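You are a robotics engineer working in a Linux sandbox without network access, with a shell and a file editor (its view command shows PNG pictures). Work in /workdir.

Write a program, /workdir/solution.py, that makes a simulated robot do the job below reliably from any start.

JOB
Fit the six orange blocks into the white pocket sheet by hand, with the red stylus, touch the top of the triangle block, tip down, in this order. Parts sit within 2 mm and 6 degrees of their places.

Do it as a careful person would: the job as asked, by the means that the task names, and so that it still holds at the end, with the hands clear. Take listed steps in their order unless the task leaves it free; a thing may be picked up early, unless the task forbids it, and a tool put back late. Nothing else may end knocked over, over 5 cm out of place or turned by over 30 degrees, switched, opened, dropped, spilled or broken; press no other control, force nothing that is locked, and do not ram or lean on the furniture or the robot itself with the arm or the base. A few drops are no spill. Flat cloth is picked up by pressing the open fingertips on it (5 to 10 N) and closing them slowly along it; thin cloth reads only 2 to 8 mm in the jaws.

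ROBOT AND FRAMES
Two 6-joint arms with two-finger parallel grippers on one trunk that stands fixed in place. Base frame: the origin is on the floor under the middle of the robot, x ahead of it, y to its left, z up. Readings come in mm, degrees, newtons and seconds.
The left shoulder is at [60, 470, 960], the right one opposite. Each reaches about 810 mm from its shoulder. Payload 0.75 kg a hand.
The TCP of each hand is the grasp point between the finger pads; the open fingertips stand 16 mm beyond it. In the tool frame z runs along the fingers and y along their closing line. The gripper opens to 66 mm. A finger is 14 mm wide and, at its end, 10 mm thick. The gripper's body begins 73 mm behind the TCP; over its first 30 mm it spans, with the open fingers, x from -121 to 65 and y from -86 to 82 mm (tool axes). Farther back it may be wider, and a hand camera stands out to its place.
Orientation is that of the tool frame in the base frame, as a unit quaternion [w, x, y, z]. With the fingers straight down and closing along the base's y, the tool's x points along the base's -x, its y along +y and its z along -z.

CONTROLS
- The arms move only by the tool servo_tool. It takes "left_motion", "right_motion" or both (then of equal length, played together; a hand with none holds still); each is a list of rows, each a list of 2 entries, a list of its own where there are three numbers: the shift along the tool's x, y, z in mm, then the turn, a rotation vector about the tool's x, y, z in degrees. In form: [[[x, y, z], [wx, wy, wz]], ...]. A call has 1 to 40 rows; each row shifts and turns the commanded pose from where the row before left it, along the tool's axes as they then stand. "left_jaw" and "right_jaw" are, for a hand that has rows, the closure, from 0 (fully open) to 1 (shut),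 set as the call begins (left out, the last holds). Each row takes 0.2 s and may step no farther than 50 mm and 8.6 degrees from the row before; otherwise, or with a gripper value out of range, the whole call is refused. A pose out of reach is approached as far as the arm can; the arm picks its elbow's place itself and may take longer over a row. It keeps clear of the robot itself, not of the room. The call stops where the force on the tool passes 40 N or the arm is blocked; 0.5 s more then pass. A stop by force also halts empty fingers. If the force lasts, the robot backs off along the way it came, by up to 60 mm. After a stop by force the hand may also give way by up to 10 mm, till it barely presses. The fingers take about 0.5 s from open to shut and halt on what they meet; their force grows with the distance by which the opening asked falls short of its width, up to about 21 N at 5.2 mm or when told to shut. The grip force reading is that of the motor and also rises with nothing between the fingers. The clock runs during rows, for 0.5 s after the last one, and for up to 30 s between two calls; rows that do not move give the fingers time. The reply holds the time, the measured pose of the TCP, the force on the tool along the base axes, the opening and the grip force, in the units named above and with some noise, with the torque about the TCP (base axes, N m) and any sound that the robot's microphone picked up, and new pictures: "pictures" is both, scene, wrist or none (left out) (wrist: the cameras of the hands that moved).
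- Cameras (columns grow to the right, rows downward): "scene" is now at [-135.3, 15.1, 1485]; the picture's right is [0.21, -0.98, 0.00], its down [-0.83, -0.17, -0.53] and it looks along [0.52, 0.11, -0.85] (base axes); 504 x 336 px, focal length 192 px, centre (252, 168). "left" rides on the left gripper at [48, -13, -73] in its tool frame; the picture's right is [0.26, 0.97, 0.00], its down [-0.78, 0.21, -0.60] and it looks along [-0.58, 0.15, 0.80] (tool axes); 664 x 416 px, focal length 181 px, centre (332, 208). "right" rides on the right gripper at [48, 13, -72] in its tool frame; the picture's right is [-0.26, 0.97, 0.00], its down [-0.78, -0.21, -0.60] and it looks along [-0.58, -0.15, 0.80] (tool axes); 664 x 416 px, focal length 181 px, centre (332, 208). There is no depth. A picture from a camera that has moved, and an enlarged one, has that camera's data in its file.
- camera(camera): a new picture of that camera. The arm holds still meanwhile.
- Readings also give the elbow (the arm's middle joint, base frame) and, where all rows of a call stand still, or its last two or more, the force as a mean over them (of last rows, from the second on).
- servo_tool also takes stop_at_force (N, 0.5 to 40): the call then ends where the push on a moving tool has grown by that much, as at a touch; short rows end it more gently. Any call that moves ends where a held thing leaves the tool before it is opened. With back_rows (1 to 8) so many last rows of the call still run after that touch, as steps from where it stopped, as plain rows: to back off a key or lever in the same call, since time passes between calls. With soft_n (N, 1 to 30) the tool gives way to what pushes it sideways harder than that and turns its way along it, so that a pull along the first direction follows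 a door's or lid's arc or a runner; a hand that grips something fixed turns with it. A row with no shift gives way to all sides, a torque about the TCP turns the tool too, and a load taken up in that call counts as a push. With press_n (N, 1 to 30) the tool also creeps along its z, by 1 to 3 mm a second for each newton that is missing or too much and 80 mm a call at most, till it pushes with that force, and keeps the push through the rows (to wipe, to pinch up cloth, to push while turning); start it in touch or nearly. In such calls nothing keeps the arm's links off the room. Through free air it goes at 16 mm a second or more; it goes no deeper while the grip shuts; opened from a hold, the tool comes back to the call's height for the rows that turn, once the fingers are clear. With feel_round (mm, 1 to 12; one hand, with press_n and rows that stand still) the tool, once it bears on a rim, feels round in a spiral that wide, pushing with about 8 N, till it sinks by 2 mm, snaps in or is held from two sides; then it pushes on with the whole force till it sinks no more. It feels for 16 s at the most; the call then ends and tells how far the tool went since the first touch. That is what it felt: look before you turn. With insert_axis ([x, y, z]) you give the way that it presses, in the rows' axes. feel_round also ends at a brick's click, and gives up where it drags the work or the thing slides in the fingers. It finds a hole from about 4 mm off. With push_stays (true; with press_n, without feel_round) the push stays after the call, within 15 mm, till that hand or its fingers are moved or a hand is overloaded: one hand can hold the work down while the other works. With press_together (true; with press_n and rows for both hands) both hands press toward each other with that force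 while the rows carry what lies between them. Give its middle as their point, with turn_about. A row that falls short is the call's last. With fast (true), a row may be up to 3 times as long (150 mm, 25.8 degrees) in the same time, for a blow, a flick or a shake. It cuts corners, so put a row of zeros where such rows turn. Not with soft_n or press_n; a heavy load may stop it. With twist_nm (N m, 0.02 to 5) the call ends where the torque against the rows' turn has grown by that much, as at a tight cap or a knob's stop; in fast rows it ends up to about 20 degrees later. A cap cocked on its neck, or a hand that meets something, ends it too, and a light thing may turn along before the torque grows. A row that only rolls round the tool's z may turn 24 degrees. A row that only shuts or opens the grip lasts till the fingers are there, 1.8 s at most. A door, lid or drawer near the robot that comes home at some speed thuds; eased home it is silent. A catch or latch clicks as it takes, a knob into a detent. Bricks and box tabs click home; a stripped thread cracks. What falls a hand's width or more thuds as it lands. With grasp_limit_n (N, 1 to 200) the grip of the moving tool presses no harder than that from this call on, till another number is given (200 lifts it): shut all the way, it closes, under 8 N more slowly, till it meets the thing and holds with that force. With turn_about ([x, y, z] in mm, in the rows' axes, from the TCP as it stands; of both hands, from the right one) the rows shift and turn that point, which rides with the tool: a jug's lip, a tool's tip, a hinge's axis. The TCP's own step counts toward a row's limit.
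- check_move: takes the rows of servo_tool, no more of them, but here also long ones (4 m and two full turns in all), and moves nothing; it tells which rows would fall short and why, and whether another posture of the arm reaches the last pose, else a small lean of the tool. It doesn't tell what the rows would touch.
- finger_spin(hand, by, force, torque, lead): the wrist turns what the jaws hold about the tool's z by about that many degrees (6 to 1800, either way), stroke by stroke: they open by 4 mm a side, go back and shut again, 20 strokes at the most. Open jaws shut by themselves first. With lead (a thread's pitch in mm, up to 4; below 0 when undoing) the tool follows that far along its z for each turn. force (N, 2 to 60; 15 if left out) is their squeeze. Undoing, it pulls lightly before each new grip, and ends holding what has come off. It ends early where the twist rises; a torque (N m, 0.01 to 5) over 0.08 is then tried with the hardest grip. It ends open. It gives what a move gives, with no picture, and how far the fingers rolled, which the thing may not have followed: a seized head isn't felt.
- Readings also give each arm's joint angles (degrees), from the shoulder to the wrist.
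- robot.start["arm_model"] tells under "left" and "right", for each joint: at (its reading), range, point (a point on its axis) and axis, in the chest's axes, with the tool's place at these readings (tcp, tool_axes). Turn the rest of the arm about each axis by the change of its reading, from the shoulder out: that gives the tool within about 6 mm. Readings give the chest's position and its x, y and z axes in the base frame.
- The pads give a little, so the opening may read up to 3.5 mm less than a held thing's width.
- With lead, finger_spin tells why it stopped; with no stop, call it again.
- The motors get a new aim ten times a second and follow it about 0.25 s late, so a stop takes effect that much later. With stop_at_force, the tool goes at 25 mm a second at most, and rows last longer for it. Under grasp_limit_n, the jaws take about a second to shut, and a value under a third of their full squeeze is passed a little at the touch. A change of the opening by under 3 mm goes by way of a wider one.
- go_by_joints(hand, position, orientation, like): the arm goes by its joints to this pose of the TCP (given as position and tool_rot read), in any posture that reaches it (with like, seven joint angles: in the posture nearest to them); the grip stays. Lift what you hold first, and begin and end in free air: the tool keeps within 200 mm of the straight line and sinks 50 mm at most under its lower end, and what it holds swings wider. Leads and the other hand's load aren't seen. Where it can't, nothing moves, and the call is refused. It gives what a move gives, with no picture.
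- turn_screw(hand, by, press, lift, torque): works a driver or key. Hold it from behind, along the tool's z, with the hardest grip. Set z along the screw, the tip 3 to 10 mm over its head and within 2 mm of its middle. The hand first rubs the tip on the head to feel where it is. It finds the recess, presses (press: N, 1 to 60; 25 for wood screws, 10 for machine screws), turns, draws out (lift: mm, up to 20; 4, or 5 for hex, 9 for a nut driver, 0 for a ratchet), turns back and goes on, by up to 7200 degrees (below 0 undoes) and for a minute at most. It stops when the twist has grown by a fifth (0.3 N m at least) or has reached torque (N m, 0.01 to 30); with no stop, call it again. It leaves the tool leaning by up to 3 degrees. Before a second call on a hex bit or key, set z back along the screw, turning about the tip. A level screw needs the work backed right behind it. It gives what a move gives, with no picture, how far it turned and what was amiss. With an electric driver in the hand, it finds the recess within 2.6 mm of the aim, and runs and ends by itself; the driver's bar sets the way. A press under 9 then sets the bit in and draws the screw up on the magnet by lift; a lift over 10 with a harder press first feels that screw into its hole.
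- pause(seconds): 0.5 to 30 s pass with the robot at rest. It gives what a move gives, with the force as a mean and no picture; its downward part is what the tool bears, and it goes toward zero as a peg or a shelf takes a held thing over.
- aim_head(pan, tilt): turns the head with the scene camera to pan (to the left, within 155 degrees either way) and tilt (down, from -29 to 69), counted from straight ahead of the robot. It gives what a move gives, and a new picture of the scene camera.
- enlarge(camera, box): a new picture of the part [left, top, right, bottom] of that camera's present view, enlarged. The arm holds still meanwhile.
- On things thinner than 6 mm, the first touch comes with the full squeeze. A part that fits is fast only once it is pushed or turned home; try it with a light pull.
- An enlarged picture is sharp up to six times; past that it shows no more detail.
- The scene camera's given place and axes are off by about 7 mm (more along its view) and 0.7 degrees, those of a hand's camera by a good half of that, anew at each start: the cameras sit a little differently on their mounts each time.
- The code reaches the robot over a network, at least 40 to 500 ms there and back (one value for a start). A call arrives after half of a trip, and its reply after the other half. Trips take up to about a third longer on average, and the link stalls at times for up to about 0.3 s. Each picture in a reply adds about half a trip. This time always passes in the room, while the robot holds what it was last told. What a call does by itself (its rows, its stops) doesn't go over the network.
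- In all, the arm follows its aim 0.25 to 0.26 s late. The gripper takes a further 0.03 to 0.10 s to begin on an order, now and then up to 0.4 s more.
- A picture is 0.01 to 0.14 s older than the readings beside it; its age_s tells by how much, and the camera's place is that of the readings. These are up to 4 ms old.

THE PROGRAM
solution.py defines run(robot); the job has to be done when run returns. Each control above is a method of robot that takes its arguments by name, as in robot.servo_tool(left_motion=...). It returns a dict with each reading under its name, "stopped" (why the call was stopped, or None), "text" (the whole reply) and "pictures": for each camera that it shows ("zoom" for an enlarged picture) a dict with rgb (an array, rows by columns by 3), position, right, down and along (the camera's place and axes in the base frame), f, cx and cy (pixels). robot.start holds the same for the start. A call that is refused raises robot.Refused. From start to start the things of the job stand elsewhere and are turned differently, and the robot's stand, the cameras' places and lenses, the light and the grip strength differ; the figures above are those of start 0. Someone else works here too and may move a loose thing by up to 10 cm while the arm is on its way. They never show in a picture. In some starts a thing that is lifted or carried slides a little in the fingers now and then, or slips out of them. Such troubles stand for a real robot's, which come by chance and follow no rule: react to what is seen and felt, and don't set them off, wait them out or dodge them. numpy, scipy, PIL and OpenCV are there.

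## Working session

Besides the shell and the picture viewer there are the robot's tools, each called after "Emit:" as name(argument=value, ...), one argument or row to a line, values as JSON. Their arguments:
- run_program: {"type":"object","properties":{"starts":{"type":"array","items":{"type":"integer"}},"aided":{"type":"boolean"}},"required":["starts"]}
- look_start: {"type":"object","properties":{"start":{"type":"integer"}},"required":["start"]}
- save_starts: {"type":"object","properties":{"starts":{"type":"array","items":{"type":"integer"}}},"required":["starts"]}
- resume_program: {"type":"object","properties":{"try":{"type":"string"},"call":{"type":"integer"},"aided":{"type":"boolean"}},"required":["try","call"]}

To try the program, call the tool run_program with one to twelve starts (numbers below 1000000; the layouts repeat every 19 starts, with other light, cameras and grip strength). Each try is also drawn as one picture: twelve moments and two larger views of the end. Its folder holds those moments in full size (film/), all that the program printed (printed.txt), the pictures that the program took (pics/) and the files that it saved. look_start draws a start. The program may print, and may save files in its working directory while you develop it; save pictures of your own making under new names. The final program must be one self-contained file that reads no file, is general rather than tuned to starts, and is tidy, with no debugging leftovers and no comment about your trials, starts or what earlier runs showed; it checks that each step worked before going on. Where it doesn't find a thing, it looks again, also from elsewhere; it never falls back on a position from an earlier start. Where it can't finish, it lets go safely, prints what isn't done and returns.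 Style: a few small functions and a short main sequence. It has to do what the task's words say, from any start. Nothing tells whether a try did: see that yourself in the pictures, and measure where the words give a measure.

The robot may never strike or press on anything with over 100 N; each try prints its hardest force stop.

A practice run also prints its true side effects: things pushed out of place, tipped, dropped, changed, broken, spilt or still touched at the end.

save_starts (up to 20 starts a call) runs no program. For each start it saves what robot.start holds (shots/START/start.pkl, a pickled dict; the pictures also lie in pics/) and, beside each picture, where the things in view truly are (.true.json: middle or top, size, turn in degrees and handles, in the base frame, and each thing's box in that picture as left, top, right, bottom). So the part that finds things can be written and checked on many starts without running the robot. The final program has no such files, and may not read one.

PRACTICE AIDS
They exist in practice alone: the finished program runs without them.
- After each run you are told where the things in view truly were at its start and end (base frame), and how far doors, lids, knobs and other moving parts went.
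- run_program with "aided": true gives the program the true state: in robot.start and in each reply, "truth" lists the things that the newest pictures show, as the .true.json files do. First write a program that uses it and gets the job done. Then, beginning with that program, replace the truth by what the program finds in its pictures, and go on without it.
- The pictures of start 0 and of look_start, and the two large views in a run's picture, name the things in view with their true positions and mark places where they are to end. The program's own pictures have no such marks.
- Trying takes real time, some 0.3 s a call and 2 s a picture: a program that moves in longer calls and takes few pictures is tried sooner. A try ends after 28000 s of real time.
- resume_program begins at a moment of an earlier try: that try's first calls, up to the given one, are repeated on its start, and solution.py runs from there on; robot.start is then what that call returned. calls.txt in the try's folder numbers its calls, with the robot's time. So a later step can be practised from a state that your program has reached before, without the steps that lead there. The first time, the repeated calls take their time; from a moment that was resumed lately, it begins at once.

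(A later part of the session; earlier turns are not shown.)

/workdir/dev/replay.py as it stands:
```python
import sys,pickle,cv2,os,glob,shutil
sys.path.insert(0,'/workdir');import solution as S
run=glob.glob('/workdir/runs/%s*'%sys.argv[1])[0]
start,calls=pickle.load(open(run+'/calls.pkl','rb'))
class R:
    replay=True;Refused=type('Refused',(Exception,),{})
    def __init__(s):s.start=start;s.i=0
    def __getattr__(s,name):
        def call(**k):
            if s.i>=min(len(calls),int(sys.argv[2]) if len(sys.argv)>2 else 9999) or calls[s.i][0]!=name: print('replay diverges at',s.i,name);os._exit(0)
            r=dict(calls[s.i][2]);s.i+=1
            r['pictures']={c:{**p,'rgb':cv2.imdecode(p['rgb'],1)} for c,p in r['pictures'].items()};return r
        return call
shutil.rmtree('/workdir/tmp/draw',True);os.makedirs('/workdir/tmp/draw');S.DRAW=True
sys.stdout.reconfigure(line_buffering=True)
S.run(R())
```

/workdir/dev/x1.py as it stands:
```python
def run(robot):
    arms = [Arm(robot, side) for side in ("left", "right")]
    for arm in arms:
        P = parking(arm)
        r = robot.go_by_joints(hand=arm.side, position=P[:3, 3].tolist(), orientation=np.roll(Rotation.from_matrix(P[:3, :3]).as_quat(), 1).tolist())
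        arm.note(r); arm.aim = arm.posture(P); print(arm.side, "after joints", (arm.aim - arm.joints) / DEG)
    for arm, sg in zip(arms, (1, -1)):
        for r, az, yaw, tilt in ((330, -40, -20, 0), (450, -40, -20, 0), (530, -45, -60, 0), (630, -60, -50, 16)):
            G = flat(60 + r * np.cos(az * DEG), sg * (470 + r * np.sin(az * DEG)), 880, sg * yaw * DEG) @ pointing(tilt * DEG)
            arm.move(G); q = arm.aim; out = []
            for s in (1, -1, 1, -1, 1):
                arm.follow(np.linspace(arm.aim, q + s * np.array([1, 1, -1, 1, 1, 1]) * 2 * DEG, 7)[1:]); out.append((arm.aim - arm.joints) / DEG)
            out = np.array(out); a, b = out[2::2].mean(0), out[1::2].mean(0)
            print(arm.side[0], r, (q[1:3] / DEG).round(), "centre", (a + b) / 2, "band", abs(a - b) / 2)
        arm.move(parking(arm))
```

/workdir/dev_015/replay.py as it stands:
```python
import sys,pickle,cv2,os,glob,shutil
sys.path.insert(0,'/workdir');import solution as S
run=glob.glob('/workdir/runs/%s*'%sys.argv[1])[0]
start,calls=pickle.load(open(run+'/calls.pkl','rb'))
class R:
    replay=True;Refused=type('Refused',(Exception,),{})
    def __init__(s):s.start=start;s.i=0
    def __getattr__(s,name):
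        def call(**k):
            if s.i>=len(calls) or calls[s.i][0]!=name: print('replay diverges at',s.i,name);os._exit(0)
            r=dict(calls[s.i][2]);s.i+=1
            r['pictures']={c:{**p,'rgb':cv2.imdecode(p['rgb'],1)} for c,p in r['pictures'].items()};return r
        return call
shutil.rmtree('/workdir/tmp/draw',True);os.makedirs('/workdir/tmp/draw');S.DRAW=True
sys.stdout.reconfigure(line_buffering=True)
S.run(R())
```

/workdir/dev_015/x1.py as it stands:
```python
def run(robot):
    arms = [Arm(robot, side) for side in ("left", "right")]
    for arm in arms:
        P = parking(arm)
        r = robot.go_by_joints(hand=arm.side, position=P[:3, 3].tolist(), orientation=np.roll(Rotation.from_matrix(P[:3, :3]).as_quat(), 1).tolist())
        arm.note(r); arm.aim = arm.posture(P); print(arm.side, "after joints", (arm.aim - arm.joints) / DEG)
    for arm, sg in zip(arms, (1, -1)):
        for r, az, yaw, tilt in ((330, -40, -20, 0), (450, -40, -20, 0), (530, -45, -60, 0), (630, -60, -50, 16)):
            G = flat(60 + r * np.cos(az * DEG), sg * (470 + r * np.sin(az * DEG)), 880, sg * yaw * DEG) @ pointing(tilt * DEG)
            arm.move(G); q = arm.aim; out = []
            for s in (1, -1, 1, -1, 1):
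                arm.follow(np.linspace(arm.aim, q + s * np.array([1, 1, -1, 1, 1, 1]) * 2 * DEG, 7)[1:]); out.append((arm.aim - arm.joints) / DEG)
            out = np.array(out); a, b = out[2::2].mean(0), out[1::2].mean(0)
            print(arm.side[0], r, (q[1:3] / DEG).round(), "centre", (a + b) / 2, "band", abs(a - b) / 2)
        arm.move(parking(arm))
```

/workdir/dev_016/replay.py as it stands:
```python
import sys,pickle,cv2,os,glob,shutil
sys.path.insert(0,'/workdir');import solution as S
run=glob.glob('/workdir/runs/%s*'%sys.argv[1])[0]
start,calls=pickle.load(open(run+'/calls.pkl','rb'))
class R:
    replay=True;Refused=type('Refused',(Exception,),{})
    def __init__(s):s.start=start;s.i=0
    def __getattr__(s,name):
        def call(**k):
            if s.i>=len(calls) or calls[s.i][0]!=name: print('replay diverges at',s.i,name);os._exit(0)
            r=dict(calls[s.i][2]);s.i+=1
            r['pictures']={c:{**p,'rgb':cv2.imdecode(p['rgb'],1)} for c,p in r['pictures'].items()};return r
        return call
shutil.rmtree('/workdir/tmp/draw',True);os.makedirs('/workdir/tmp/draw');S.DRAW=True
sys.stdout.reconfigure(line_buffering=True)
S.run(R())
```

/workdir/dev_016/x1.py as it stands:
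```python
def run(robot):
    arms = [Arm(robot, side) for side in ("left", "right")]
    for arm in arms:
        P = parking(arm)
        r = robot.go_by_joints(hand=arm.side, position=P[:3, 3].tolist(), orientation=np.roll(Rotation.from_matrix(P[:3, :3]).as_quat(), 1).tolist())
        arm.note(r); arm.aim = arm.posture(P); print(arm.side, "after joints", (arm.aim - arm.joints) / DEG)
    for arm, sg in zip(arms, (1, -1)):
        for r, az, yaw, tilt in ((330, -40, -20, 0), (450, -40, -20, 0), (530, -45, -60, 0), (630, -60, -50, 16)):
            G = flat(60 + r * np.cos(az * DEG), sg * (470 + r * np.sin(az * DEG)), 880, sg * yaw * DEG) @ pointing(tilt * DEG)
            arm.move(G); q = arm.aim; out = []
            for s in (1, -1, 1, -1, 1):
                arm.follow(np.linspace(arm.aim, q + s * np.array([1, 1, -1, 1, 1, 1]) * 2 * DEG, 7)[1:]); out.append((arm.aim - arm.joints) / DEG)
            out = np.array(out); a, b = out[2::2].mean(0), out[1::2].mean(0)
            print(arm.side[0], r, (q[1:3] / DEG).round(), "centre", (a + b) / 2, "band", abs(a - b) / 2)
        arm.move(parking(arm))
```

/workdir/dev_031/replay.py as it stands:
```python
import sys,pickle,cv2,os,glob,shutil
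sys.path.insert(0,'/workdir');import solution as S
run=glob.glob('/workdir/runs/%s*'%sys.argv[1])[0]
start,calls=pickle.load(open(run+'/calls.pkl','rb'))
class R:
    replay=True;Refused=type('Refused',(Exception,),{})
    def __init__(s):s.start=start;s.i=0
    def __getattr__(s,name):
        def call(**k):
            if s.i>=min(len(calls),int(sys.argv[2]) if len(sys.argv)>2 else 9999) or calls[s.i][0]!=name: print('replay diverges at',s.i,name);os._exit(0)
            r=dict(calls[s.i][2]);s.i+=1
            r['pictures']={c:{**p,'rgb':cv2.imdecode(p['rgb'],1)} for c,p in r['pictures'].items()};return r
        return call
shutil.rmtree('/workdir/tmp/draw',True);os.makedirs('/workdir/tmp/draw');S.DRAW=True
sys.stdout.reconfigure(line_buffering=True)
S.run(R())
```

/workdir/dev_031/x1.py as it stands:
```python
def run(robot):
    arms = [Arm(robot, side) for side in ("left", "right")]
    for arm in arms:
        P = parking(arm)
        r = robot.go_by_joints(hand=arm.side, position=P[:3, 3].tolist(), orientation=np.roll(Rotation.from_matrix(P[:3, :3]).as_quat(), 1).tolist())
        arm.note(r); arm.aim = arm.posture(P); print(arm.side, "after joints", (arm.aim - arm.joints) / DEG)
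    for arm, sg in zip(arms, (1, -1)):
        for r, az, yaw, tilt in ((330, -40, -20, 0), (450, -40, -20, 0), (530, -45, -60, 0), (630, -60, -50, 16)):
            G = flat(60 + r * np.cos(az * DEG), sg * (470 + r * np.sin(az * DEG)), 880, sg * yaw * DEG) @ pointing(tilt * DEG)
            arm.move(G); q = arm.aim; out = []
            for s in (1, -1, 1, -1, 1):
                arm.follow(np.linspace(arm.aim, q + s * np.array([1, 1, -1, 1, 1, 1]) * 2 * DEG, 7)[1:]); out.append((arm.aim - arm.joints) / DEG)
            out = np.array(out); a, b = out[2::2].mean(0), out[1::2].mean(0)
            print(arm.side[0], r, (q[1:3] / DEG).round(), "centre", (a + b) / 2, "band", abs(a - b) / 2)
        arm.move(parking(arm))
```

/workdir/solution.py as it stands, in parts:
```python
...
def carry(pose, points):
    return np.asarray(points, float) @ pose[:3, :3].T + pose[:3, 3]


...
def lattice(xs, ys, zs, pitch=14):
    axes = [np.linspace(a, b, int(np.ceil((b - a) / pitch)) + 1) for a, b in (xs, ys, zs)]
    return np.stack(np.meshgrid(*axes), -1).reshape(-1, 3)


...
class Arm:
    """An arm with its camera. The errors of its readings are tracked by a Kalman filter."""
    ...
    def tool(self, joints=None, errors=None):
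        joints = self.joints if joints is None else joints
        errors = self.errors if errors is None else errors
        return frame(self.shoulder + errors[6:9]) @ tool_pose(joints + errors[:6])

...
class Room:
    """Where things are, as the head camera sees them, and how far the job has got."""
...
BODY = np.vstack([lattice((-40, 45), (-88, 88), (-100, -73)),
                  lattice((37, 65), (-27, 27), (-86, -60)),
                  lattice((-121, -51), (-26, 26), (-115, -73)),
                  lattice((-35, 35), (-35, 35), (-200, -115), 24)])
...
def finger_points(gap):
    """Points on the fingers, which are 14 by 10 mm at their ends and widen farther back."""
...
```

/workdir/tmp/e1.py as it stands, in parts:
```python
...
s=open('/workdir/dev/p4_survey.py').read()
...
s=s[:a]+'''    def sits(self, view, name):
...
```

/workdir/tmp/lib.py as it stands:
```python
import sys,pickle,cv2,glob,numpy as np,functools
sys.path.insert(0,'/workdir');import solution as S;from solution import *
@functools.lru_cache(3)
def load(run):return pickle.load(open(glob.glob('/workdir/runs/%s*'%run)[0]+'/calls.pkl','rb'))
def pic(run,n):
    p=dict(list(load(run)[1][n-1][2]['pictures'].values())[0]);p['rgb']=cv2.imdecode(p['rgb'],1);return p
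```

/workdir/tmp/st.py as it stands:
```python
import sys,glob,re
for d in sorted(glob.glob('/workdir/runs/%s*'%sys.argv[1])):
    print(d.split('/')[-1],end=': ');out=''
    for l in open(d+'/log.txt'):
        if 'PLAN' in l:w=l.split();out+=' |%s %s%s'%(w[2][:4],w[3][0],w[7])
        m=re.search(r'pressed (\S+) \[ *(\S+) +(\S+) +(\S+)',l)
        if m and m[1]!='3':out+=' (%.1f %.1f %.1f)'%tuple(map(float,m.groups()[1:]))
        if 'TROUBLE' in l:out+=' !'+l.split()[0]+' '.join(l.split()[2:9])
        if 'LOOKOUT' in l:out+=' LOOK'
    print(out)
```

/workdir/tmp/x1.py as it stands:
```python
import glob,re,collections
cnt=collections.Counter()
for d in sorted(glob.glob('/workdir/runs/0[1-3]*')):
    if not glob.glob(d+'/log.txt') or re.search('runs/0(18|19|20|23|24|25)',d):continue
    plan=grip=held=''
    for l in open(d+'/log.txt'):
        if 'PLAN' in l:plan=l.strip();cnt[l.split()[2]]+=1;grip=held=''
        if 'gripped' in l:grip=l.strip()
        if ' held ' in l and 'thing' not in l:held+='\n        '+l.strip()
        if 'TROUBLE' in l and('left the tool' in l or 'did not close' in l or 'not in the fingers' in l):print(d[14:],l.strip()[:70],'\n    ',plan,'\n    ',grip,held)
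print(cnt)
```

```bash
cd /workdir; python3 tmp/st.py 034; python3 tmp/x1.py | grep -A6 '^034' | cut -c1-120; grep -v 'sits?' runs/034_start47/log.txt | grep -E "PLAN|TROUBLE|survey|calib|held|stylus|stand|errors" | cut -c1-170 | sed -n '1,400p' | awk '/PLAN/{n++} n>=5 || /errors/' | head -120
```

```text
034_start46:  |pent l0 (0.3 0.1 -0.6) |semi l0 ![70]the semicircle block is not where it |diam l0 (0.6 0.3 -0.8) |semi l8 (-1.4 0.7 -0.3) |squa l0 (-0.4 -1.3 -0.8) |tria r0 |tria l0 (0.3 -1.0 -0.7) |trap r0 |trap l0 (0.2 1.4 -0.8) |styl l28 (3.0 0.8 -1.9) (0.5 0.9 -0.7) (1.8 0.1 2.7)
034_start47:  |pent l16 (0.3 -0.5 -0.1) |semi l8 ![71]the semicircle block is not where it |tria r0 |tria l8 (0.7 -0.8 -0.8) |squa r8 |squa l8 (0.5 -1.9 2.8) |diam l24 ![203]the sheet is not where it was (-0.1 -0.5 1.9) |semi r32 (-2.3 -0.5 0.5) |diam l24 ![257]the diamond is not in the fingers (0.9 0.8 -0.4) |diam r8 |diam l16 ![312]the sheet is not where it was (-0.5 -1.4 0.1) |diam l8 (0.1 0.8 -0.4) |trap r40 |trap l0 (0.4 0.8 -0.7) |styl l44 (1.1 -2.1 -0.6) (1.0 0.4 0.7) (2.3 -0.6 1.0)
034_start48:  |pent l0 (-0.1 -0.9 -1.0) |semi l0 (0.8 0.3 -1.0) |squa l16 (0.5 -0.8 -0.2) |tria r0 |tria l0 ![169]the left arm fell short: stopped in |diam r0 |diam l0 (-0.7 -0.1 -0.5) |trap r8 |trap l0 (-0.4 0.1 -1.0) |styl l36 (2.3 -2.9 -0.6) (0.8 0.7 -1.2) (1.2 0.1 0.9)
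034_start49:  |semi l0 (0.4 0.8 4.7) (-1.5 1.6 5.7) (-1.1 0.4 3.5) |pent l16 (-0.2 -0.3 -0.6) |diam l24 (-0.2 -0.3 -0.6) |tria r0 |tria l8 (0.9 -0.1 -0.6) |squa r0 |squa l8 (-2.2 -0.6 3.7) (-0.2 -0.1 0.6) |trap r8 |trap l8 (-0.3 0.7 -0.7) |styl l44 (2.1 -0.8 -0.7) (1.0 -0.5 1.4) (0.5 -0.3 0.8)
034_start50:  |diam l0 (0.9 0.2 3.7) (1.2 -0.5 3.5) |semi l0 (-0.6 0.7 3.7) (-1.3 0.1 3.4) |pent l8 (0.1 -0.4 -0.5) |tria l24 (0.3 -1.1 -0.3) |squa r8 |squa l0 (-0.0 0.1 -0.4) |trap r0 |trap l0 (0.0 -0.1 -0.3) |styl l36 (0.8 -3.8 -0.9) (0.8 -0.5 0.0) (1.1 -0.9 1.8)
034_start51:  |pent r8 ![37]the pentagon block is not where it |pent l0 (0.1 -1.3 3.8) (-0.6 -2.0 3.2) |diam l8 (-0.3 -0.5 1.6) |squa l16 (1.2 -0.3 -0.4) |trap r24 ![166]the right arm fell short: stopped in |tria r0 |tria l0 (1.2 -0.2 4.0) (-0.0 0.2 -0.3) |semi l8 (-0.3 0.4 3.5) (-1.2 -0.5 -0.8) |styl r36 (0.9 -0.1 -2.4) (1.9 0.1 -2.3) (-0.1 0.3 0.3) (0.5 1.5 1.5)
034_start52:  |pent r0 (0.6 0.5 -0.4) |tria r24 (-1.8 0.9 -0.5) |squa r8 |squa l0 (0.8 -0.3 -0.8) |trap r16 |trap l0 (2.2 1.1 4.6) (1.3 0.4 4.5) (-0.2 0.4 -0.4) |semi r24 (0.3 -1.2 -0.5) |diam r0 |diam l0 (0.3 -0.5 -0.3) |styl r28 (0.8 0.9 -0.6) (-0.4 0.6 -0.2) (0.4 0.4 0.5)
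034_start53:  |semi l0 (-0.9 0.6 4.1) (-1.0 0.1 4.2) |pent l8 (-0.2 -0.3 -1.1) |diam l8 (1.1 -0.1 -0.8) |tria r0 |tria l8 (0.4 -0.9 3.8) (1.4 -0.9 3.3) |trap r8 |trap l8 (-0.1 1.0 -0.9) |squa r16 |squa l0 (0.3 -0.0 -0.9) |styl l40 (0.8 -0.4 -1.4) (-0.6 -0.1 0.8) (0.5 0.1 0.8)
034_start54:  |pent l0 (0.8 0.0 -0.7) |diam l0 (0.8 -1.5 -0.7) |semi l16 (-1.0 -0.1 -1.4) |squa l24 (0.6 2.1 -0.9) |trap r0 |trap l0 (0.0 0.5 -0.7) |tria r0 |tria l0 (-0.1 -0.3 -1.1) |styl l36 (2.0 0.5 -1.6) (1.4 0.8 -0.1) (1.3 2.0 -0.0)
034_start55:  |tria r0 |tria l16 (-0.1 -1.8 5.1) (-0.3 0.8 -0.0) |pent r24 (0.5 0.3 0.0) |diam r0 |diam l16 ![171]the left arm fell short: stopped in |squa r0 |squa l24 (-0.0 -0.4 -0.2) |trap r32 |trap l0 (1.0 1.1 4.4) (0.2 0.4 -0.1) |semi l24 (0.2 0.0 -0.2) |styl r44 (2.8 0.5 0.2) (-0.6 1.1 -1.1) (0.3 1.5 1.0)
034_start56:  |pent r16 (0.3 0.1 -0.8) |diam r16 |diam l0 (1.4 -0.1 3.9) (0.9 -0.8 3.4) |trap r16 |trap l0 (1.4 -0.3 4.4) (0.2 -1.2 -0.5) |squa r16 |squa l0 (-0.6 0.1 -0.5) |tria r16 |tria l8 (1.5 0.6 4.0) (1.5 -0.2 -0.6) |semi r32 (-1.0 -0.2 -0.4) |styl r48 (1.6 -0.8 -0.8) (0.9 -0.3 0.3) (-0.4 -0.8 -0.6)
034_start47 [257] TROUBLE the diamond is not in the fingers 
     [247] PLAN diamond left cost 12.5 tilt 24 [498.51 216.38 745.21] 
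     [256]   gripped gap 25.2 of 26.3 [ 0.05 -1.06  1.5 ] 
        [257]   held diamond 0.54 gap 25.2 [-0.14 -0.19  2.97  0.09  0.1   3.36]
034_start48 [169] TROUBLE the left arm fell short: stopped in row 1 (left hand): t 
     [149] PLAN triangle left cost 0.2 tilt 0 [389.42 149.08 755.06] 
     [157]   gripped gap 33.8 of 35.3 [ 0.91 -0.31 -0.35] 
        [158]   held triangle 0.98 gap 33.8 [-0.06 -2.1  -0.23  0.02 -0.19 -0.14]
        [163]   held triangle 1.00 gap 33.8 [-1.39 -1.74 -0.6   2.47 -1.3  -0.88]
        [166]   held triangle 1.00 gap 33.8 [ 0.12 -0.09 -0.1   0.05 -0.09  0.08]
034_start51 [166] TROUBLE the right arm fell short: stopped in row 7 (right hand): 
     [146] PLAN trapezoid right cost 5.3 tilt 24 [323.69 148.59 755.47] 
     [154]   gripped gap 39.7 of 40.9 [ 0.09 -0.66 -0.08] 
        [155]   held trapezoid 0.96 gap 39.7 [ 0.43  0.54  0.77 -0.01  0.02  0.07]
        [160]   held trapezoid 0.91 gap 39.7 [ 0.06 -0.13 -0.03 -0.15  0.13 -0.12]
        [163]   held trapezoid 0.98 gap 39.7 [-0.06 -0.09  0.02 -0.13  0.05  0.33]
034_start55 [171] TROUBLE the left arm fell short: stopped in row 7 (left hand): t 
     [146] PLAN diamond left cost 4.5 tilt 16 [548.8  205.89 742.37] 
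     [158]   gripped gap 25.3 of 26.3 [ 0.03  0.3  -1.26] 
        [159]   held diamond 0.97 gap 25.3 [ 0.34 -0.32  0.17  0.01 -0.05 -0.25]
        [164]   held diamond 1.00 gap 25.3 [-0.07 -0.03 -0.13 -0.   -0.05 -0.07]
        [167]   held diamond 1.00 gap 25.3 [ 0.03 -0.03 -0.03 -0.01 -0.04  0.11]
Counter({'square': 132, 'trapezoid': 126, 'triangle': 119, 'diamond': 101, 'pentagon': 90, 'semicircle': 86, 'stylus': 7
[19] errors [ 0.34  0.21 -0.07 -2.17 -1.09 -0.93] [ 1.95  4.91 -9.37 -2.11  3.12  2.85] [ 0.09  0.35 -0.53]
[28] errors [ 0.65  0.69  0.06 -3.62 -0.82  3.52] [-1.07  3.66 -7.3  -0.34 -1.    0.95] [ 0.17  0.02 -0.1 ]
[133] PLAN square right cost 6.0 tilt 8 [397.65 -29.19 743.21] relay
[142]   held square 0.96 gap 32.8 [-0.67 -0.6   0.07  0.03  0.07 -0.26]
[145]   calib right share 0.67 [0.67 0.67 0.67] [ 1.07 -1.02  0.45] [-0.05 -0.34  0.08]
[146]   held square 1.00 gap 32.8 [-0.13  0.07  0.16 -0.08  0.09 -0.01]
[158]   stylus 0.99 [563.04 -52.6  746.8 ] [-0. -0.  1.]
[158] survey: sheet [460.82 146.23 751.21] -89.77 seated ['pentagon', 'triangle'] loose ['diamond', 'semicircle', 'square', 'trapezoid']
[158] PLAN square left cost 0.7 tilt 8 [424.55 216.09 745.21] 
[167]   held square 0.84 gap 32.9 [-0.9  -0.71  0.99 -0.   -0.04  0.12]
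[171]   calib left share 0.87 [0.87 0.87 0.87] [-0.64 -0.66 -0.21] [-0.11 -0.16 -0.07]
[172]   held square 0.95 gap 32.9 [ 0.    0.18 -0.07  0.04 -0.07  0.07]
[174]   calib left share 0.85 [0.85 0.85 0.85] [-0.1   0.13  0.29] [ 0.01 -0.   -0.01]
[175]   held square 0.86 gap 32.9 [-0.06  0.01 -0.04  0.03  0.05  0.08]
[188]   stylus 0.95 [563.05 -52.61 746.66] [-0. -0.  1.]
[188] survey: sheet [462.26 146.52 751.21] -90.20 seated ['pentagon', 'square', 'triangle'] loose ['diamond', 'semicircle', 'trapezoid']
[188] PLAN diamond left cost 8.0 tilt 24 [498.51 216.4  745.21] 
[198]   held diamond 0.90 gap 28.2 [-0.66 -0.09  0.86  0.07  0.13  1.74]
[202]   calib left share 0.52 [0.52 0.48 0.5 ] [0. 0. 0.] [-0. -0. -0.]
[203]   calib left share 0.54 [0.54 0.53 0.53] [0. 0. 0.] [ 0. -0. -0.]
[203] TROUBLE the sheet is not where it was seen
[218]   stylus 0.94 [574.71 -45.14 746.54] [-0. -0.  1.]
[218] survey: sheet [462.26 146.52 751.21] -90.21 seated ['pentagon', 'square', 'triangle'] loose ['diamond', 'semicircle', 'trapezoid']
[218] PLAN semicircle right cost 9.5 tilt 32 [498.01  76.4  745.21] 
[228]   held semicircle 0.70 gap 20.5 [-3.31  0.48 -0.44  0.02 -0.02 -1.11]
[231]   calib right share 0.92 [0.92 0.92 0.92] [-1.52  1.    1.01] [0.12 0.48 0.16]
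[232]   held semicircle 0.94 gap 20.3 [-1.37 -0.13 -0.16  1.07 -9.14  4.51]
[234]   calib right share 0.85 [0.85 0.85 0.85] [ 0.29  0.36 -0.56] [ 0.18 -0.12  0.02]
[235]   held semicircle 0.94 gap 20.3 [ 0.13  0.02  0.01 -0.02 -0.04 -0.31]
[247]   stylus 0.99 [576.41 -45.25 747.33] [-0.03  0.    1.  ]
[247] survey: sheet [462.25 146.51 751.21] -90.21 seated ['pentagon', 'semicircle', 'square', 'triangle'] loose ['diamond', 'trapezoid']
[247] PLAN diamond left cost 12.5 tilt 24 [498.51 216.38 745.21] 
[257]   held diamond 0.54 gap 25.2 [-0.14 -0.19  2.97  0.09  0.1   3.36]
[257] TROUBLE the diamond is not in the fingers
[271]   stylus 0.91 [574.37 -45.18 746.77] [-0. -0.  1.]
[271] survey: sheet [462.25 146.51 751.21] -90.21 seated ['pentagon', 'semicircle', 'square', 'triangle'] loose ['diamond', 'trapezoid']
[271] PLAN diamond right cost 15.1 tilt 8 [410.04 -35.77 743.21] relay
[280]   held diamond 0.98 gap 25.2 [ 0.11  0.94 -0.04 -0.   -0.09 -0.38]
[283]   calib right share 0.95 [0.95 0.95 0.95] [-1.19  1.61 -0.95] [-0.02  0.13  0.02]
[284]   held diamond 0.98 gap 25.2 [-0.19  0.26  0.06 -0.02 -0.04  0.13]
[295]   stylus 0.91 [574.46 -45.16 746.68] [-0. -0.  1.]
[295] survey: sheet [462.25 146.51 751.2 ] -90.21 seated ['pentagon', 'semicircle', 'square', 'triangle'] loose ['diamond', 'trapezoid']
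[295] PLAN diamond left cost 2.4 tilt 16 [498.51 216.38 745.2 ] 
[304]   held diamond 0.98 gap 25.3 [ 1.14 -0.86  0.41 -0.03  0.04  0.04]
[308]   calib left share 0.67 [0.67 0.67 0.67] [ 0.32  0.27 -0.43] [ 0.13 -0.04 -0.11]
[309]   held diamond 0.95 gap 25.3 [-0.22 -0.11 -0.38  0.02  0.03 -0.22]
[311]   calib left share 0.65 [0.65 0.65 0.65] [0. 0. 0.] [ 0.  0. -0.]
[312]   calib left share 0.65 [0.65 0.65 0.65] [0. 0. 0.] [-0. -0. -0.]
[312] TROUBLE the sheet is not where it was seen
[327]   stylus 0.92 [574.54 -45.14 746.66] [-0. -0.  1.]
[327] survey: sheet [462.25 146.51 751.2 ] -90.21 seated ['pentagon', 'semicircle', 'square', 'triangle'] loose ['diamond', 'trapezoid']
[327] PLAN diamond left cost 2.1 tilt 8 [498.51 216.38 745.2 ] 
[336]   held diamond 0.96 gap 25.3 [ 0.55  1.07  0.41 -0.01  0.    0.25]
[340]   calib left share 0.86 [0.86 0.86 0.86] [-0.9  -0.72  0.04] [-0.17  0.16  0.09]
[341]   held diamond 1.00 gap 25.3 [ 0.14  0.03 -0.16  0.03 -0.03 -0.17]
[343]   calib left share 0.86 [0.86 0.86 0.86] [-0.01 -0.22  0.23] [-0.02 -0.   -0.01]
[344]   held diamond 0.98 gap 25.3 [ 0.   -0.03  0.02  0.01 -0.03 -0.03]
[354]   stylus 0.90 [574.52 -45.15 746.65] [-0. -0.  1.]
[354] survey: sheet [462.28 146.67 751.2 ] -90.18 seated ['diamond', 'pentagon', 'semicircle', 'square', 'triangle'] loose ['trapezoid']
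[354] PLAN trapezoid right cost 18.0 tilt 40 [384.17 111.91 751.2 ] relay
[364]   held trapezoid 0.98 gap 39.7 [-0.55 -1.31  1.24 -0.03 -0.02 -0.5 ]
[368]   calib right share 0.94 [0.94 0.94 0.94] [ 0.64 -2.05  1.49] [-0.1   0.02 -0.02]
[369]   held trapezoid 0.98 gap 39.7 [ 0.15  0.2  -0.05  0.02 -0.05  0.06]
[379]   stylus 0.93 [574.56 -45.14 746.63] [-0. -0.  1.]
[379] survey: sheet [462.28 146.67 751.2 ] -90.17 seated ['diamond', 'pentagon', 'semicircle', 'square', 'triangle'] loose ['trapezoid']
[379] PLAN trapezoid left cost 0.4 tilt 0 [426.28 146.78 745.2 ] 
[389]   held trapezoid 0.89 gap 39.6 [ 0.92  0.14  0.1  -0.05  0.06 -0.01]
[392]   calib left share 1.00 [1. 1. 1.] [1.02 1.1  0.13] [ 0.2  -0.07  0.08]
[393]   held trapezoid 0.96 gap 39.6 [ 0.02 -0.01 -0.19 -0.1   0.11 -0.04]
[395]   calib left share 0.99 [0.99 0.99 0.99] [-0.09 -0.15 -0.19] [-0.01 -0.03 -0.  ]
[396]   held trapezoid 0.98 gap 39.6 [-0.04 -0.1   0.11 -0.08  0.1  -0.05]
[405]   stylus 0.92 [574.52 -45.14 746.63] [-0. -0.  1.]
[405] survey: sheet [462.27 146.66 751.2 ] -90.17 seated ['diamond', 'pentagon', 'semicircle', 'square', 'trapezoid', 'triangle'] loose []
[405] PLAN stylus left cost 1.7 tilt 44 [498.27 146.55 763.2 ] 
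[409]   see stylus 0.93 [ 1.12 -0.07 -0.51] [ 0.15  0.01 -0.  ]
[411]   see stylus 0.91 [ 0.16 -0.34  0.34] [-0.07 -0.01  0.  ]
[417]   held stylus 1.00 gap 11.5 [ 0.51 -1.62 -0.62 -0.12  0.08 -2.62]
[419]   calib left share 1.00 [1. 1. 1.] [-0.74  0.01  0.13] [-0.07 -0.01 -0.19]
[420]   held stylus 1.00 gap 11.5 [-0.08  0.21 -0.3  -0.03  0.    1.57]
[426]   see stand 0.71 [-0.54  1.98 -0.12]
[427]   held stylus 0.98 gap 11.5 [-0.22  0.32 -0.15  0.06 -0.08 -2.36]
[429]   see stand 0.71 [-0.49  0.34  0.23]
[430]   held stylus 1.00 gap 11.5 [-0.02 -0.01  0.   -0.02  0.01  2.17]
[442]   stylus 0.92 [575.44 -44.04 746.6 ] [-0.  0.  1.]
[442] survey: sheet [463.13 146.34 751.2 ] -90.22 seated ['diamond', 'pentagon', 'semicircle', 'square', 'trapezoid', 'triangle'] loose []
```

```bash
cd /workdir; sed -n '/^\[188\] survey/,/^\[218\] survey/p' runs/034_start47/log.txt | grep -v 'sits?' | cut -c1-170; timeout 500 python3 dev/replay.py 034_start47 315 > tmp/r.txt; ls tmp/draw | grep png | tr '\n' ' '; cat tmp/g.py; cat tmp/m.py
```

```text
[188] survey: sheet [462.26 146.52 751.21] -90.20 seated ['pentagon', 'square', 'triangle'] loose ['diamond', 'semicircle', 'trapezoid']
[188]   from [ 346.67 -113.8   738.14] [0. 0. 1.] [ 5.53  3.43 26.46]
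[188] PLAN diamond left cost 8.0 tilt 24 [498.51 216.4  745.21] 
[191]   see diamond 0.95 [-0.93 -1.8   0.21] [-0.08 -0.01  0.45]
[192]    settle 5.11 6.28 [ 0.01 -0.03 -0.96  0.1  -0.02 -0.08]
[193]    settle 2.39 2.13 [ 0.03 -0.22  0.79 -0.01 -0.26 -0.1 ]
[194]   see diamond 0.88 [-0.23  0.16  0.18] [-0.04 -0.04  0.12]
[195]    settle 1.63 0.23 [-0.09  0.18 -0.26 -0.01 -0.17 -0.14]
[196]   sunk [ 0.8   1.93 -1.5 ]
[197]   gripped gap 28.2 of 26.3 [ 1.04  1.44 -1.26]
[198]   held diamond 0.90 gap 28.2 [-0.66 -0.09  0.86  0.07  0.13  1.74]
[202]   calib left share 0.52 [0.52 0.48 0.5 ] [0. 0. 0.] [-0. -0. -0.]
[203]   calib left share 0.54 [0.54 0.53 0.53] [0. 0. 0.] [ 0. -0. -0.]
[203] TROUBLE the sheet is not where it was seen
[207]    settle 3.24 5.00 [ 0.11 -0.13 -0.59 -0.05  0.12 -0.15]
[208]    settle 0.98 0.31 [ 0.08 -0.    0.08 -0.02 -0.12  0.32]
[209]   pressed 1 [-0.1  -0.53  1.91 -0.01  0.03  0.09]
[215] sheet share 0.94
[215]   tray 1.21 [ 433.75 -100.2   739.21]
[217]   semicircle 0.96 [ 407.8  -105.4   742.63] yaw 89.5 lean 0.0 next 0.56
[217]   diamond 0.96 [ 346.87 -113.84  738.23] yaw 54.2 lean 0.1 next 0.53
[217]   trapezoid 0.94 [ 589.56 -140.36  738.25] yaw 118.7 lean 0.0 next 0.52
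[218]   stylus 0.94 [574.71 -45.14 746.54] [-0. -0.  1.]
[218] survey: sheet [462.26 146.52 751.21] -90.21 seated ['pentagon', 'square', 'triangle'] loose ['diamond', 'semicircle', 'trapezoid']
010_sty.png 013_cal.png 014_cal.png 016_cal.png 017_cal.png 022_cal.png 023_cal.png 025_cal.png 026_cal.png 034_sty.png 037_blk.png 041_blk.png 048_held.png 051_cal.png 052_held.png 054_cal.png 055_held.png 068_sty.png 071_blk.png 080_sty.png 083_blk.png 085_blk.png 089_held.png 093_cal.png 094_held.png 105_sty.png 108_blk.png 110_blk.png 114_held.png 118_cal.png 119_held.png 121_cal.png 122_held.png 133_sty.png 136_blk.png 138_blk.png 142_held.png 145_cal.png 146_held.png 158_sty.png 161_blk.png 163_blk.png 167_held.png 171_cal.png 172_held.png 174_cal.png 175_held.png 188_sty.png 191_blk.png 194_blk.png 198_held.png 202_cal.png 203_cal.png 218_sty.png 221_blk.png 223_blk.png 228_held.png 231_cal.png 232_held.png 234_cal.png 235_held.png 247_sty.png 250_blk.png 252_blk.png 257_held.png 271_sty.png 274_blk.png 276_blk.png 280_held.png 283_cal.png 284_held.png 295_sty.png 298_blk.png 300_blk.png 304_held.png 308_cal.png 309_held.png 311_cal.png 312_cal.png import sys,pickle,cv2,glob,numpy as np
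# g.py RUN cols width calls...  -> raw pictures montage
run=glob.glob('/workdir/runs/%s*'%sys.argv[1])[0];start,calls=pickle.load(open(run+'/calls.pkl','rb'))
cols,w=int(sys.argv[2]),int(sys.argv[3]);ims=[]
for n in sys.argv[4:]:
    p=list(calls[int(n)-1][2]['pictures'].values())[0];im=cv2.imdecode(p['rgb'],1)[...,::-1]
    im=np.ascontiguousarray(cv2.resize(im,(w,int(w*.63)),interpolation=cv2.INTER_CUBIC));cv2.putText(im,n,(4,14),0,.5,(0,255,255),1);ims.append(im)
while len(ims)%cols:ims.append(ims[0]*0)
cv2.imwrite('/workdir/tmp/a.png',np.vstack([np.hstack(ims[i:i+cols]) for i in range(0,len(ims),cols)]))
import sys,cv2,numpy as np,glob
# montage: m.py cols width files...
cols,w=int(sys.argv[1]),int(sys.argv[2]);ims=[]
for f in sys.argv[3:]:
    f=f if '/' in f else sorted(glob.glob('/workdir/tmp/draw/%s*png'%f))[-1]
    im=cv2.imread(f);im=cv2.resize(im,(w,int(w*.63)),interpolation=cv2.INTER_AREA);cv2.putText(im,f.split('/')[-1][:14],(4,14),0,.45,(0,255,255),1);ims.append(im)
while len(ims)%cols:ims.append(ims[0]*0)
cv2.imwrite('/workdir/tmp/a.png',np.vstack([np.hstack(ims[i:i+cols]) for i in range(0,len(ims),cols)]))
```

```bash
cd /workdir/tmp; python3 m.py 2 660 191_blk 198_held 202_cal 311_cal 257_held 145_cal
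```

```text
(no output)
```

View /workdir/tmp/a.png

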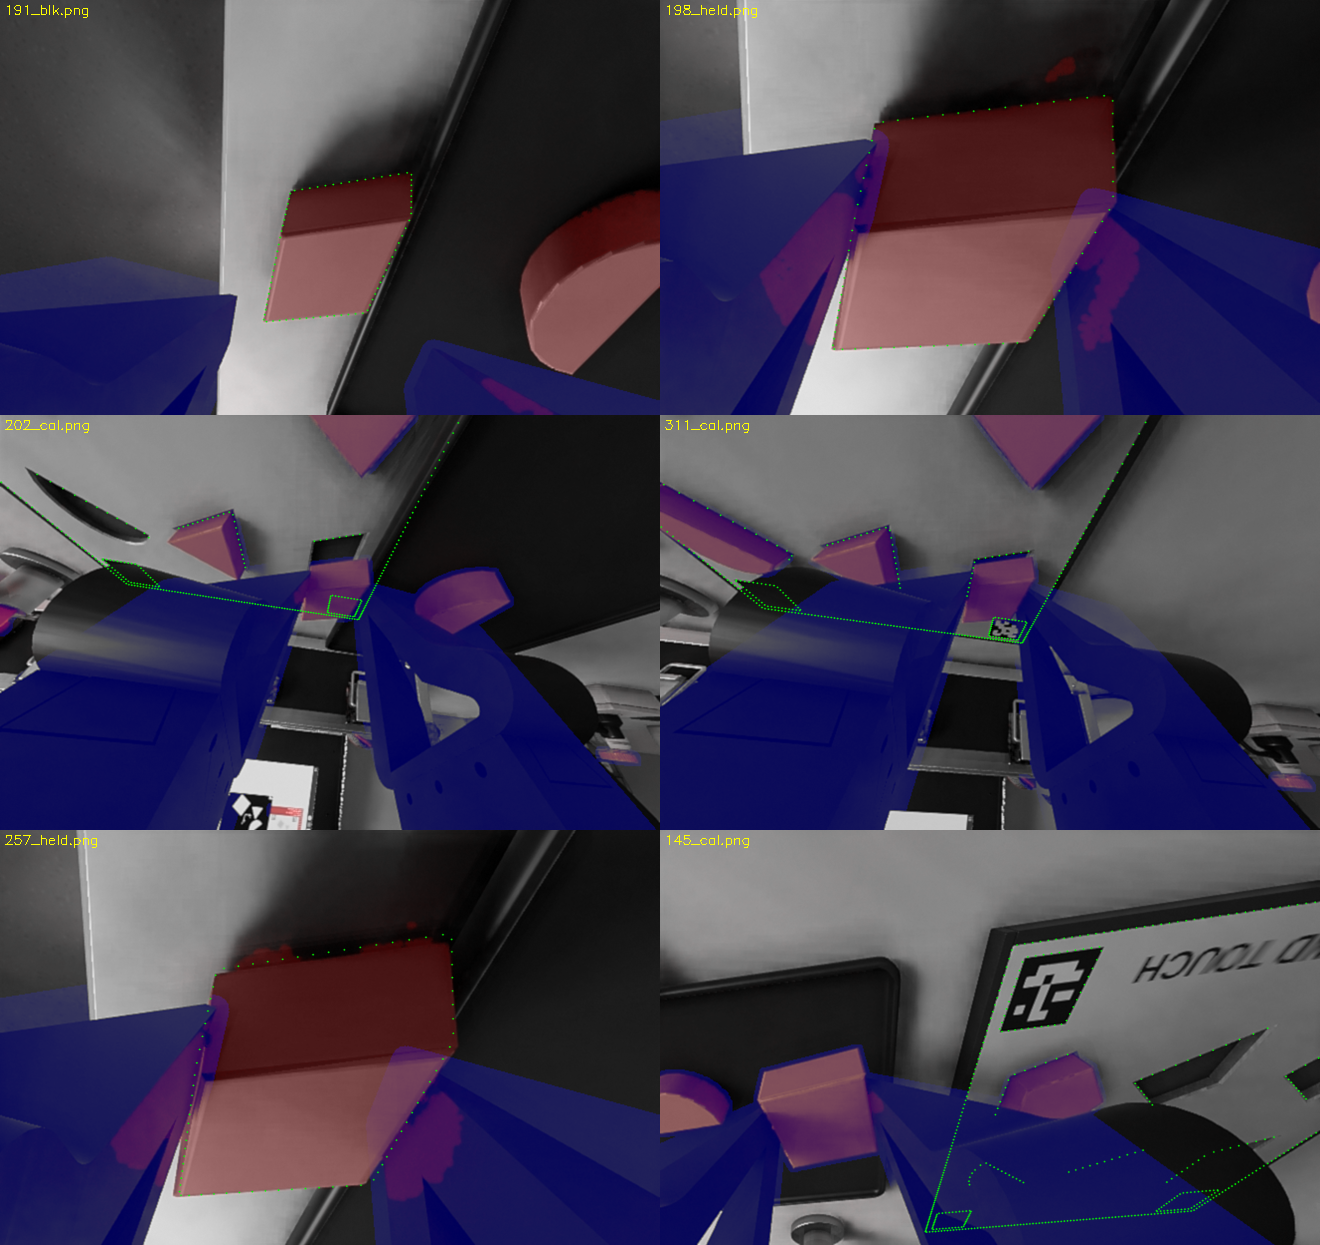

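```bash
cd /workdir/tmp; cat > y1.py <<'EOF'
import sys,pickle,cv2,os,glob,importlib.util,numpy as np
run=glob.glob('/workdir/runs/%s*'%sys.argv[1])[0]
spec=importlib.util.spec_from_file_location('S',run+'/solution.py');S=importlib.util.module_from_spec(spec);spec.loader.exec_module(S)
start,calls=pickle.load(open(run+'/calls.pkl','rb'))
out=[];last=int(sys.argv[2]) if len(sys.argv)>2 else len(calls)
class End(BaseException):pass
class R:
    replay=True;Refused=type('Refused',(Exception,),{})
    def __init__(s):s.start=start;s.i=0
    def __getattr__(s,name):
        def call(**k):
            if s.i>=last or calls[s.i][0]!=name: raise End()
            r=dict(calls[s.i][2]);s.i+=1
            r['pictures']={c:{**p,'rgb':cv2.imdecode(p['rgb'],1)} for c,p in r['pictures'].items()};return r
        return call
r=R();S.log=lambda *a:None
rooms=[];RI=S.Room.__init__
def ri(s,*a):RI(s,*a);rooms.append(s)
S.Room.__init__=ri
F=S.Arm.follow
def follow(s,way,**o):
    out.append(dict(n=r.i+1,side=s.side,way=np.array([s.tool(j) for j in [s.wanted,*way]]),joints=np.array([s.wanted,*way])+s.errors[:6],shoulder=s.shoulder+s.errors[6:9],gap=s.gap,stand=rooms[0].stand,table=rooms[0].sheet))
    F(s,way,**o)
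S.Arm.follow=follow
looks={};L=S.Arm.look
def look(s,p=None):
    v=L(s,p);looks[r.i]=(v.pose,s.tool(),s.gap,s.side);return v
S.Arm.look=look
try:S.run(r)
except End:pass
pickle.dump((out,looks),open('/workdir/tmp/ways_%s.pkl'%run.split('/')[-1],'wb'))
EOF
python3 y1.py 034_start47 220; cat > y2.py <<'EOF'
from lib import *
out,looks=pickle.load(open('ways_034_start47.pkl','rb'));calls=load('034_start47')[1]
for o in out:
    if o['n']>=188:
        best=(1e9,)
        axis=carry(o['stand'],lattice((0,0),(0,0),(0,100),4))
        for T in o['way']:
            a=carry(inv(T),axis);P=np.vstack([BODY,finger_points(o['gap'])]);d=norm(a[:,None]-P[None],axis=2);i,j=np.unravel_index(d.argmin(),d.shape)
            if d.min()<best[0]:best=(d.min(),a[i],T[:3,3])
        rep=calls[o['n']-1][2]
        print(o['n'],o['side'],len(o['way']),o['way'][-1][:3,3],'z',o['way'][-1][:3,2],'x',o['way'][-1][:3,0],'min %.0f'%best[0],best[1],rep[o['side']+'_wrist_force'],rep.get('sound',''))
print(calls[200][2]['text'])
EOF
python3 y2.py
```

```text
Trouble: the semicircle block is not where it was seen
Trouble: the sheet is not where it was seen
real time 83 s, calls 220, pictures 93
189 left 5 [ 309.44  469.18 1030.18] z [-0.  0. -1.] x [-1.  0.  0.] min 547 [-254.41 -522.02  181.76] [1.3, -1.0, 0.1] 
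190 left 27 [ 347.  -107.3  799.6] z [-0.02 -0.41 -0.91] x [ 0.05  0.91 -0.41] min 125 [ 40.82 212.98 -69.68] [-3.0, 5.7, 0.9] 
192 left 8 [ 345.98 -109.08  778.81] z [-0.02 -0.41 -0.91] x [ 0.04  0.91 -0.41] min 125 [ 40.82 212.98 -69.68] [-3.3, 6.0, 0.2] 
193 left 8 [ 345.98 -109.08  778.81] z [-0.02 -0.41 -0.91] x [ 0.04  0.91 -0.41] min 127 [ 33.59 214.51 -86.23] [1.1, -2.1, 1.4] 
195 left 8 [ 345.71 -108.93  779.  ] z [-0.01 -0.41 -0.91] x [ 0.04  0.91 -0.41] min 127 [ 34.2  214.51 -84.86] [-1.3, 2.3, 1.2] 
196 left 7 [ 345.71 -108.93  765.  ] z [-0.01 -0.41 -0.91] x [ 0.04  0.91 -0.41] min 127 [ 33.04 214.98 -86.09] [-1.1, 0.4, 1.1] 
197 left 5 [ 345.71 -108.93  765.  ] z [-0.01 -0.41 -0.91] x [ 0.04  0.91 -0.41] min 127 [ 33.04 214.98 -86.09] [-2.2, 3.4, 1.0] 
199 left 3 [ 347.54 -107.11  801.13] z [-0.01 -0.4  -0.91] x [ 0.03  0.91 -0.4 ] min 126 [ 38.71 213.4  -66.68] [-0.6, 0.3, -3.6] 
200 left 18 [490.21 218.79 801.13] z [ 0.4  -0.05 -0.92] x [-0.91  0.13 -0.4 ] min 102 [-177.74   45.69    8.94] [2.9, -2.0, -3.3] 
201 left 2 [490.21 218.79 797.56] z [ 0.4  -0.05 -0.92] x [-0.91  0.13 -0.4 ] min 202 [-119.82 -258.88   -1.29] [-0.2, -0.7, -0.7] 
204 left 2 [489.23 219.96 801.26] z [ 0.39 -0.05 -0.92] x [-0.91  0.12 -0.4 ] min 202 [-119.82 -258.88   -1.29] [0.8, -0.7, -3.7] 
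205 left 19 [ 347.26 -106.98  801.26] z [-0.02 -0.4  -0.92] x [ 0.06  0.91 -0.4 ] min 101 [-172.06   62.48    5.66] [-4.6, 6.8, -0.6] 
206 left 2 [ 347.26 -106.98  787.89] z [-0.02 -0.4  -0.92] x [ 0.06  0.91 -0.4 ] min 124 [ 42.51 211.92 -73.38] [1.5, -1.3, -1.2] 
207 left 8 [ 347.26 -106.98  777.89] z [-0.02 -0.4  -0.92] x [ 0.06  0.91 -0.4 ] min 124 [ 43.31 211.91 -71.55] [-0.5, 0.1, -0.7] 
208 left 8 [ 347.26 -106.98  777.89] z [-0.02 -0.4  -0.92] x [ 0.06  0.91 -0.4 ] min 124 [ 43.31 211.91 -71.55] [1.2, -0.6, 0.5] 
209 left 8 [ 347.26 -106.98  761.89] z [-0.02 -0.4  -0.92] x [ 0.06  0.91 -0.4 ] min 124 [ 43.31 211.91 -71.55] [-4.7, 6.3, 4.0] 
210 left 5 [ 347.26 -106.98  761.89] z [-0.02 -0.4  -0.92] x [ 0.06  0.91 -0.4 ] min 124 [ 43.31 211.91 -71.55] [1.9, -3.9, -1.2] 
211 left 5 [ 348.4  -108.3   793.41] z [-0.02 -0.41 -0.91] x [ 0.06  0.91 -0.41] min 123 [ 43.59 211.   -71.97] [0.5, 0.0, -2.5] 
212 left 27 [ 309.9  469.9 1029.9] z [ 0.  0. -1.] x [-1. -0. -0.] min 123 [ 43.59 211.   -71.97] [0.6, 0.2, -1.9] 
219 right 5 [ 309.16 -468.5  1029.71] z [ 0.01  0.   -1.  ] x [-1.   -0.   -0.01] min 479 [-265.26  422.72  185.06] [-0.2, 0.2, 0.4] 
220 right 27 [406.38 -96.9  803.9 ] z [-0.   -0.53 -0.85] x [ 0.01  0.85 -0.53] min 80 [ 22.65 167.83 -64.43] [-4.1, -5.4, 0.3] 
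time_s: 381.7
left_position: [486.7, 217.9, 805.5]
left_tool_rot: [0.206, 0.088, 0.975, 0.002]
left_wrist_force: [-0.2, -0.7, -0.7]
left_torque: [-0.21, -0.04, 0.01]
left_finger_gap: 28.1
left_grip_force: 33.1
left_joint angles: [35.4, 30.2, 0.0, 101.9, -24.8, 29.5, 44.8]
left_elbow: [224.1, 354.3, 1192.4]
right_position: [306.1, -462.5, 1042.3]
right_tool_rot: [0.004, -0.025, 0.999, 0.035]
right_wrist_force: [0.1, -0.4, 0.9]
right_torque: [0.01, 0.02, 0.03]
right_finger_gap: 43.9
right_grip_force: 0.0
right_joint angles: [-1.5, -21.4, 0.0, 115.1, 4.0, 86.1, -4.7]
right_elbow: [7.9, -468.5, 1261.5]
left joints allow a turn about the tool's z of: [220.0, -130.0]
chest position: [-0.1, -0.1, 959.9]
chest axes: [[1.0, 0.0, 0.0], [0.0, 1.0, 0.0], [0.0, 0.0, 1.0]]
head pan, tilt: [0.1, 54.9]
```

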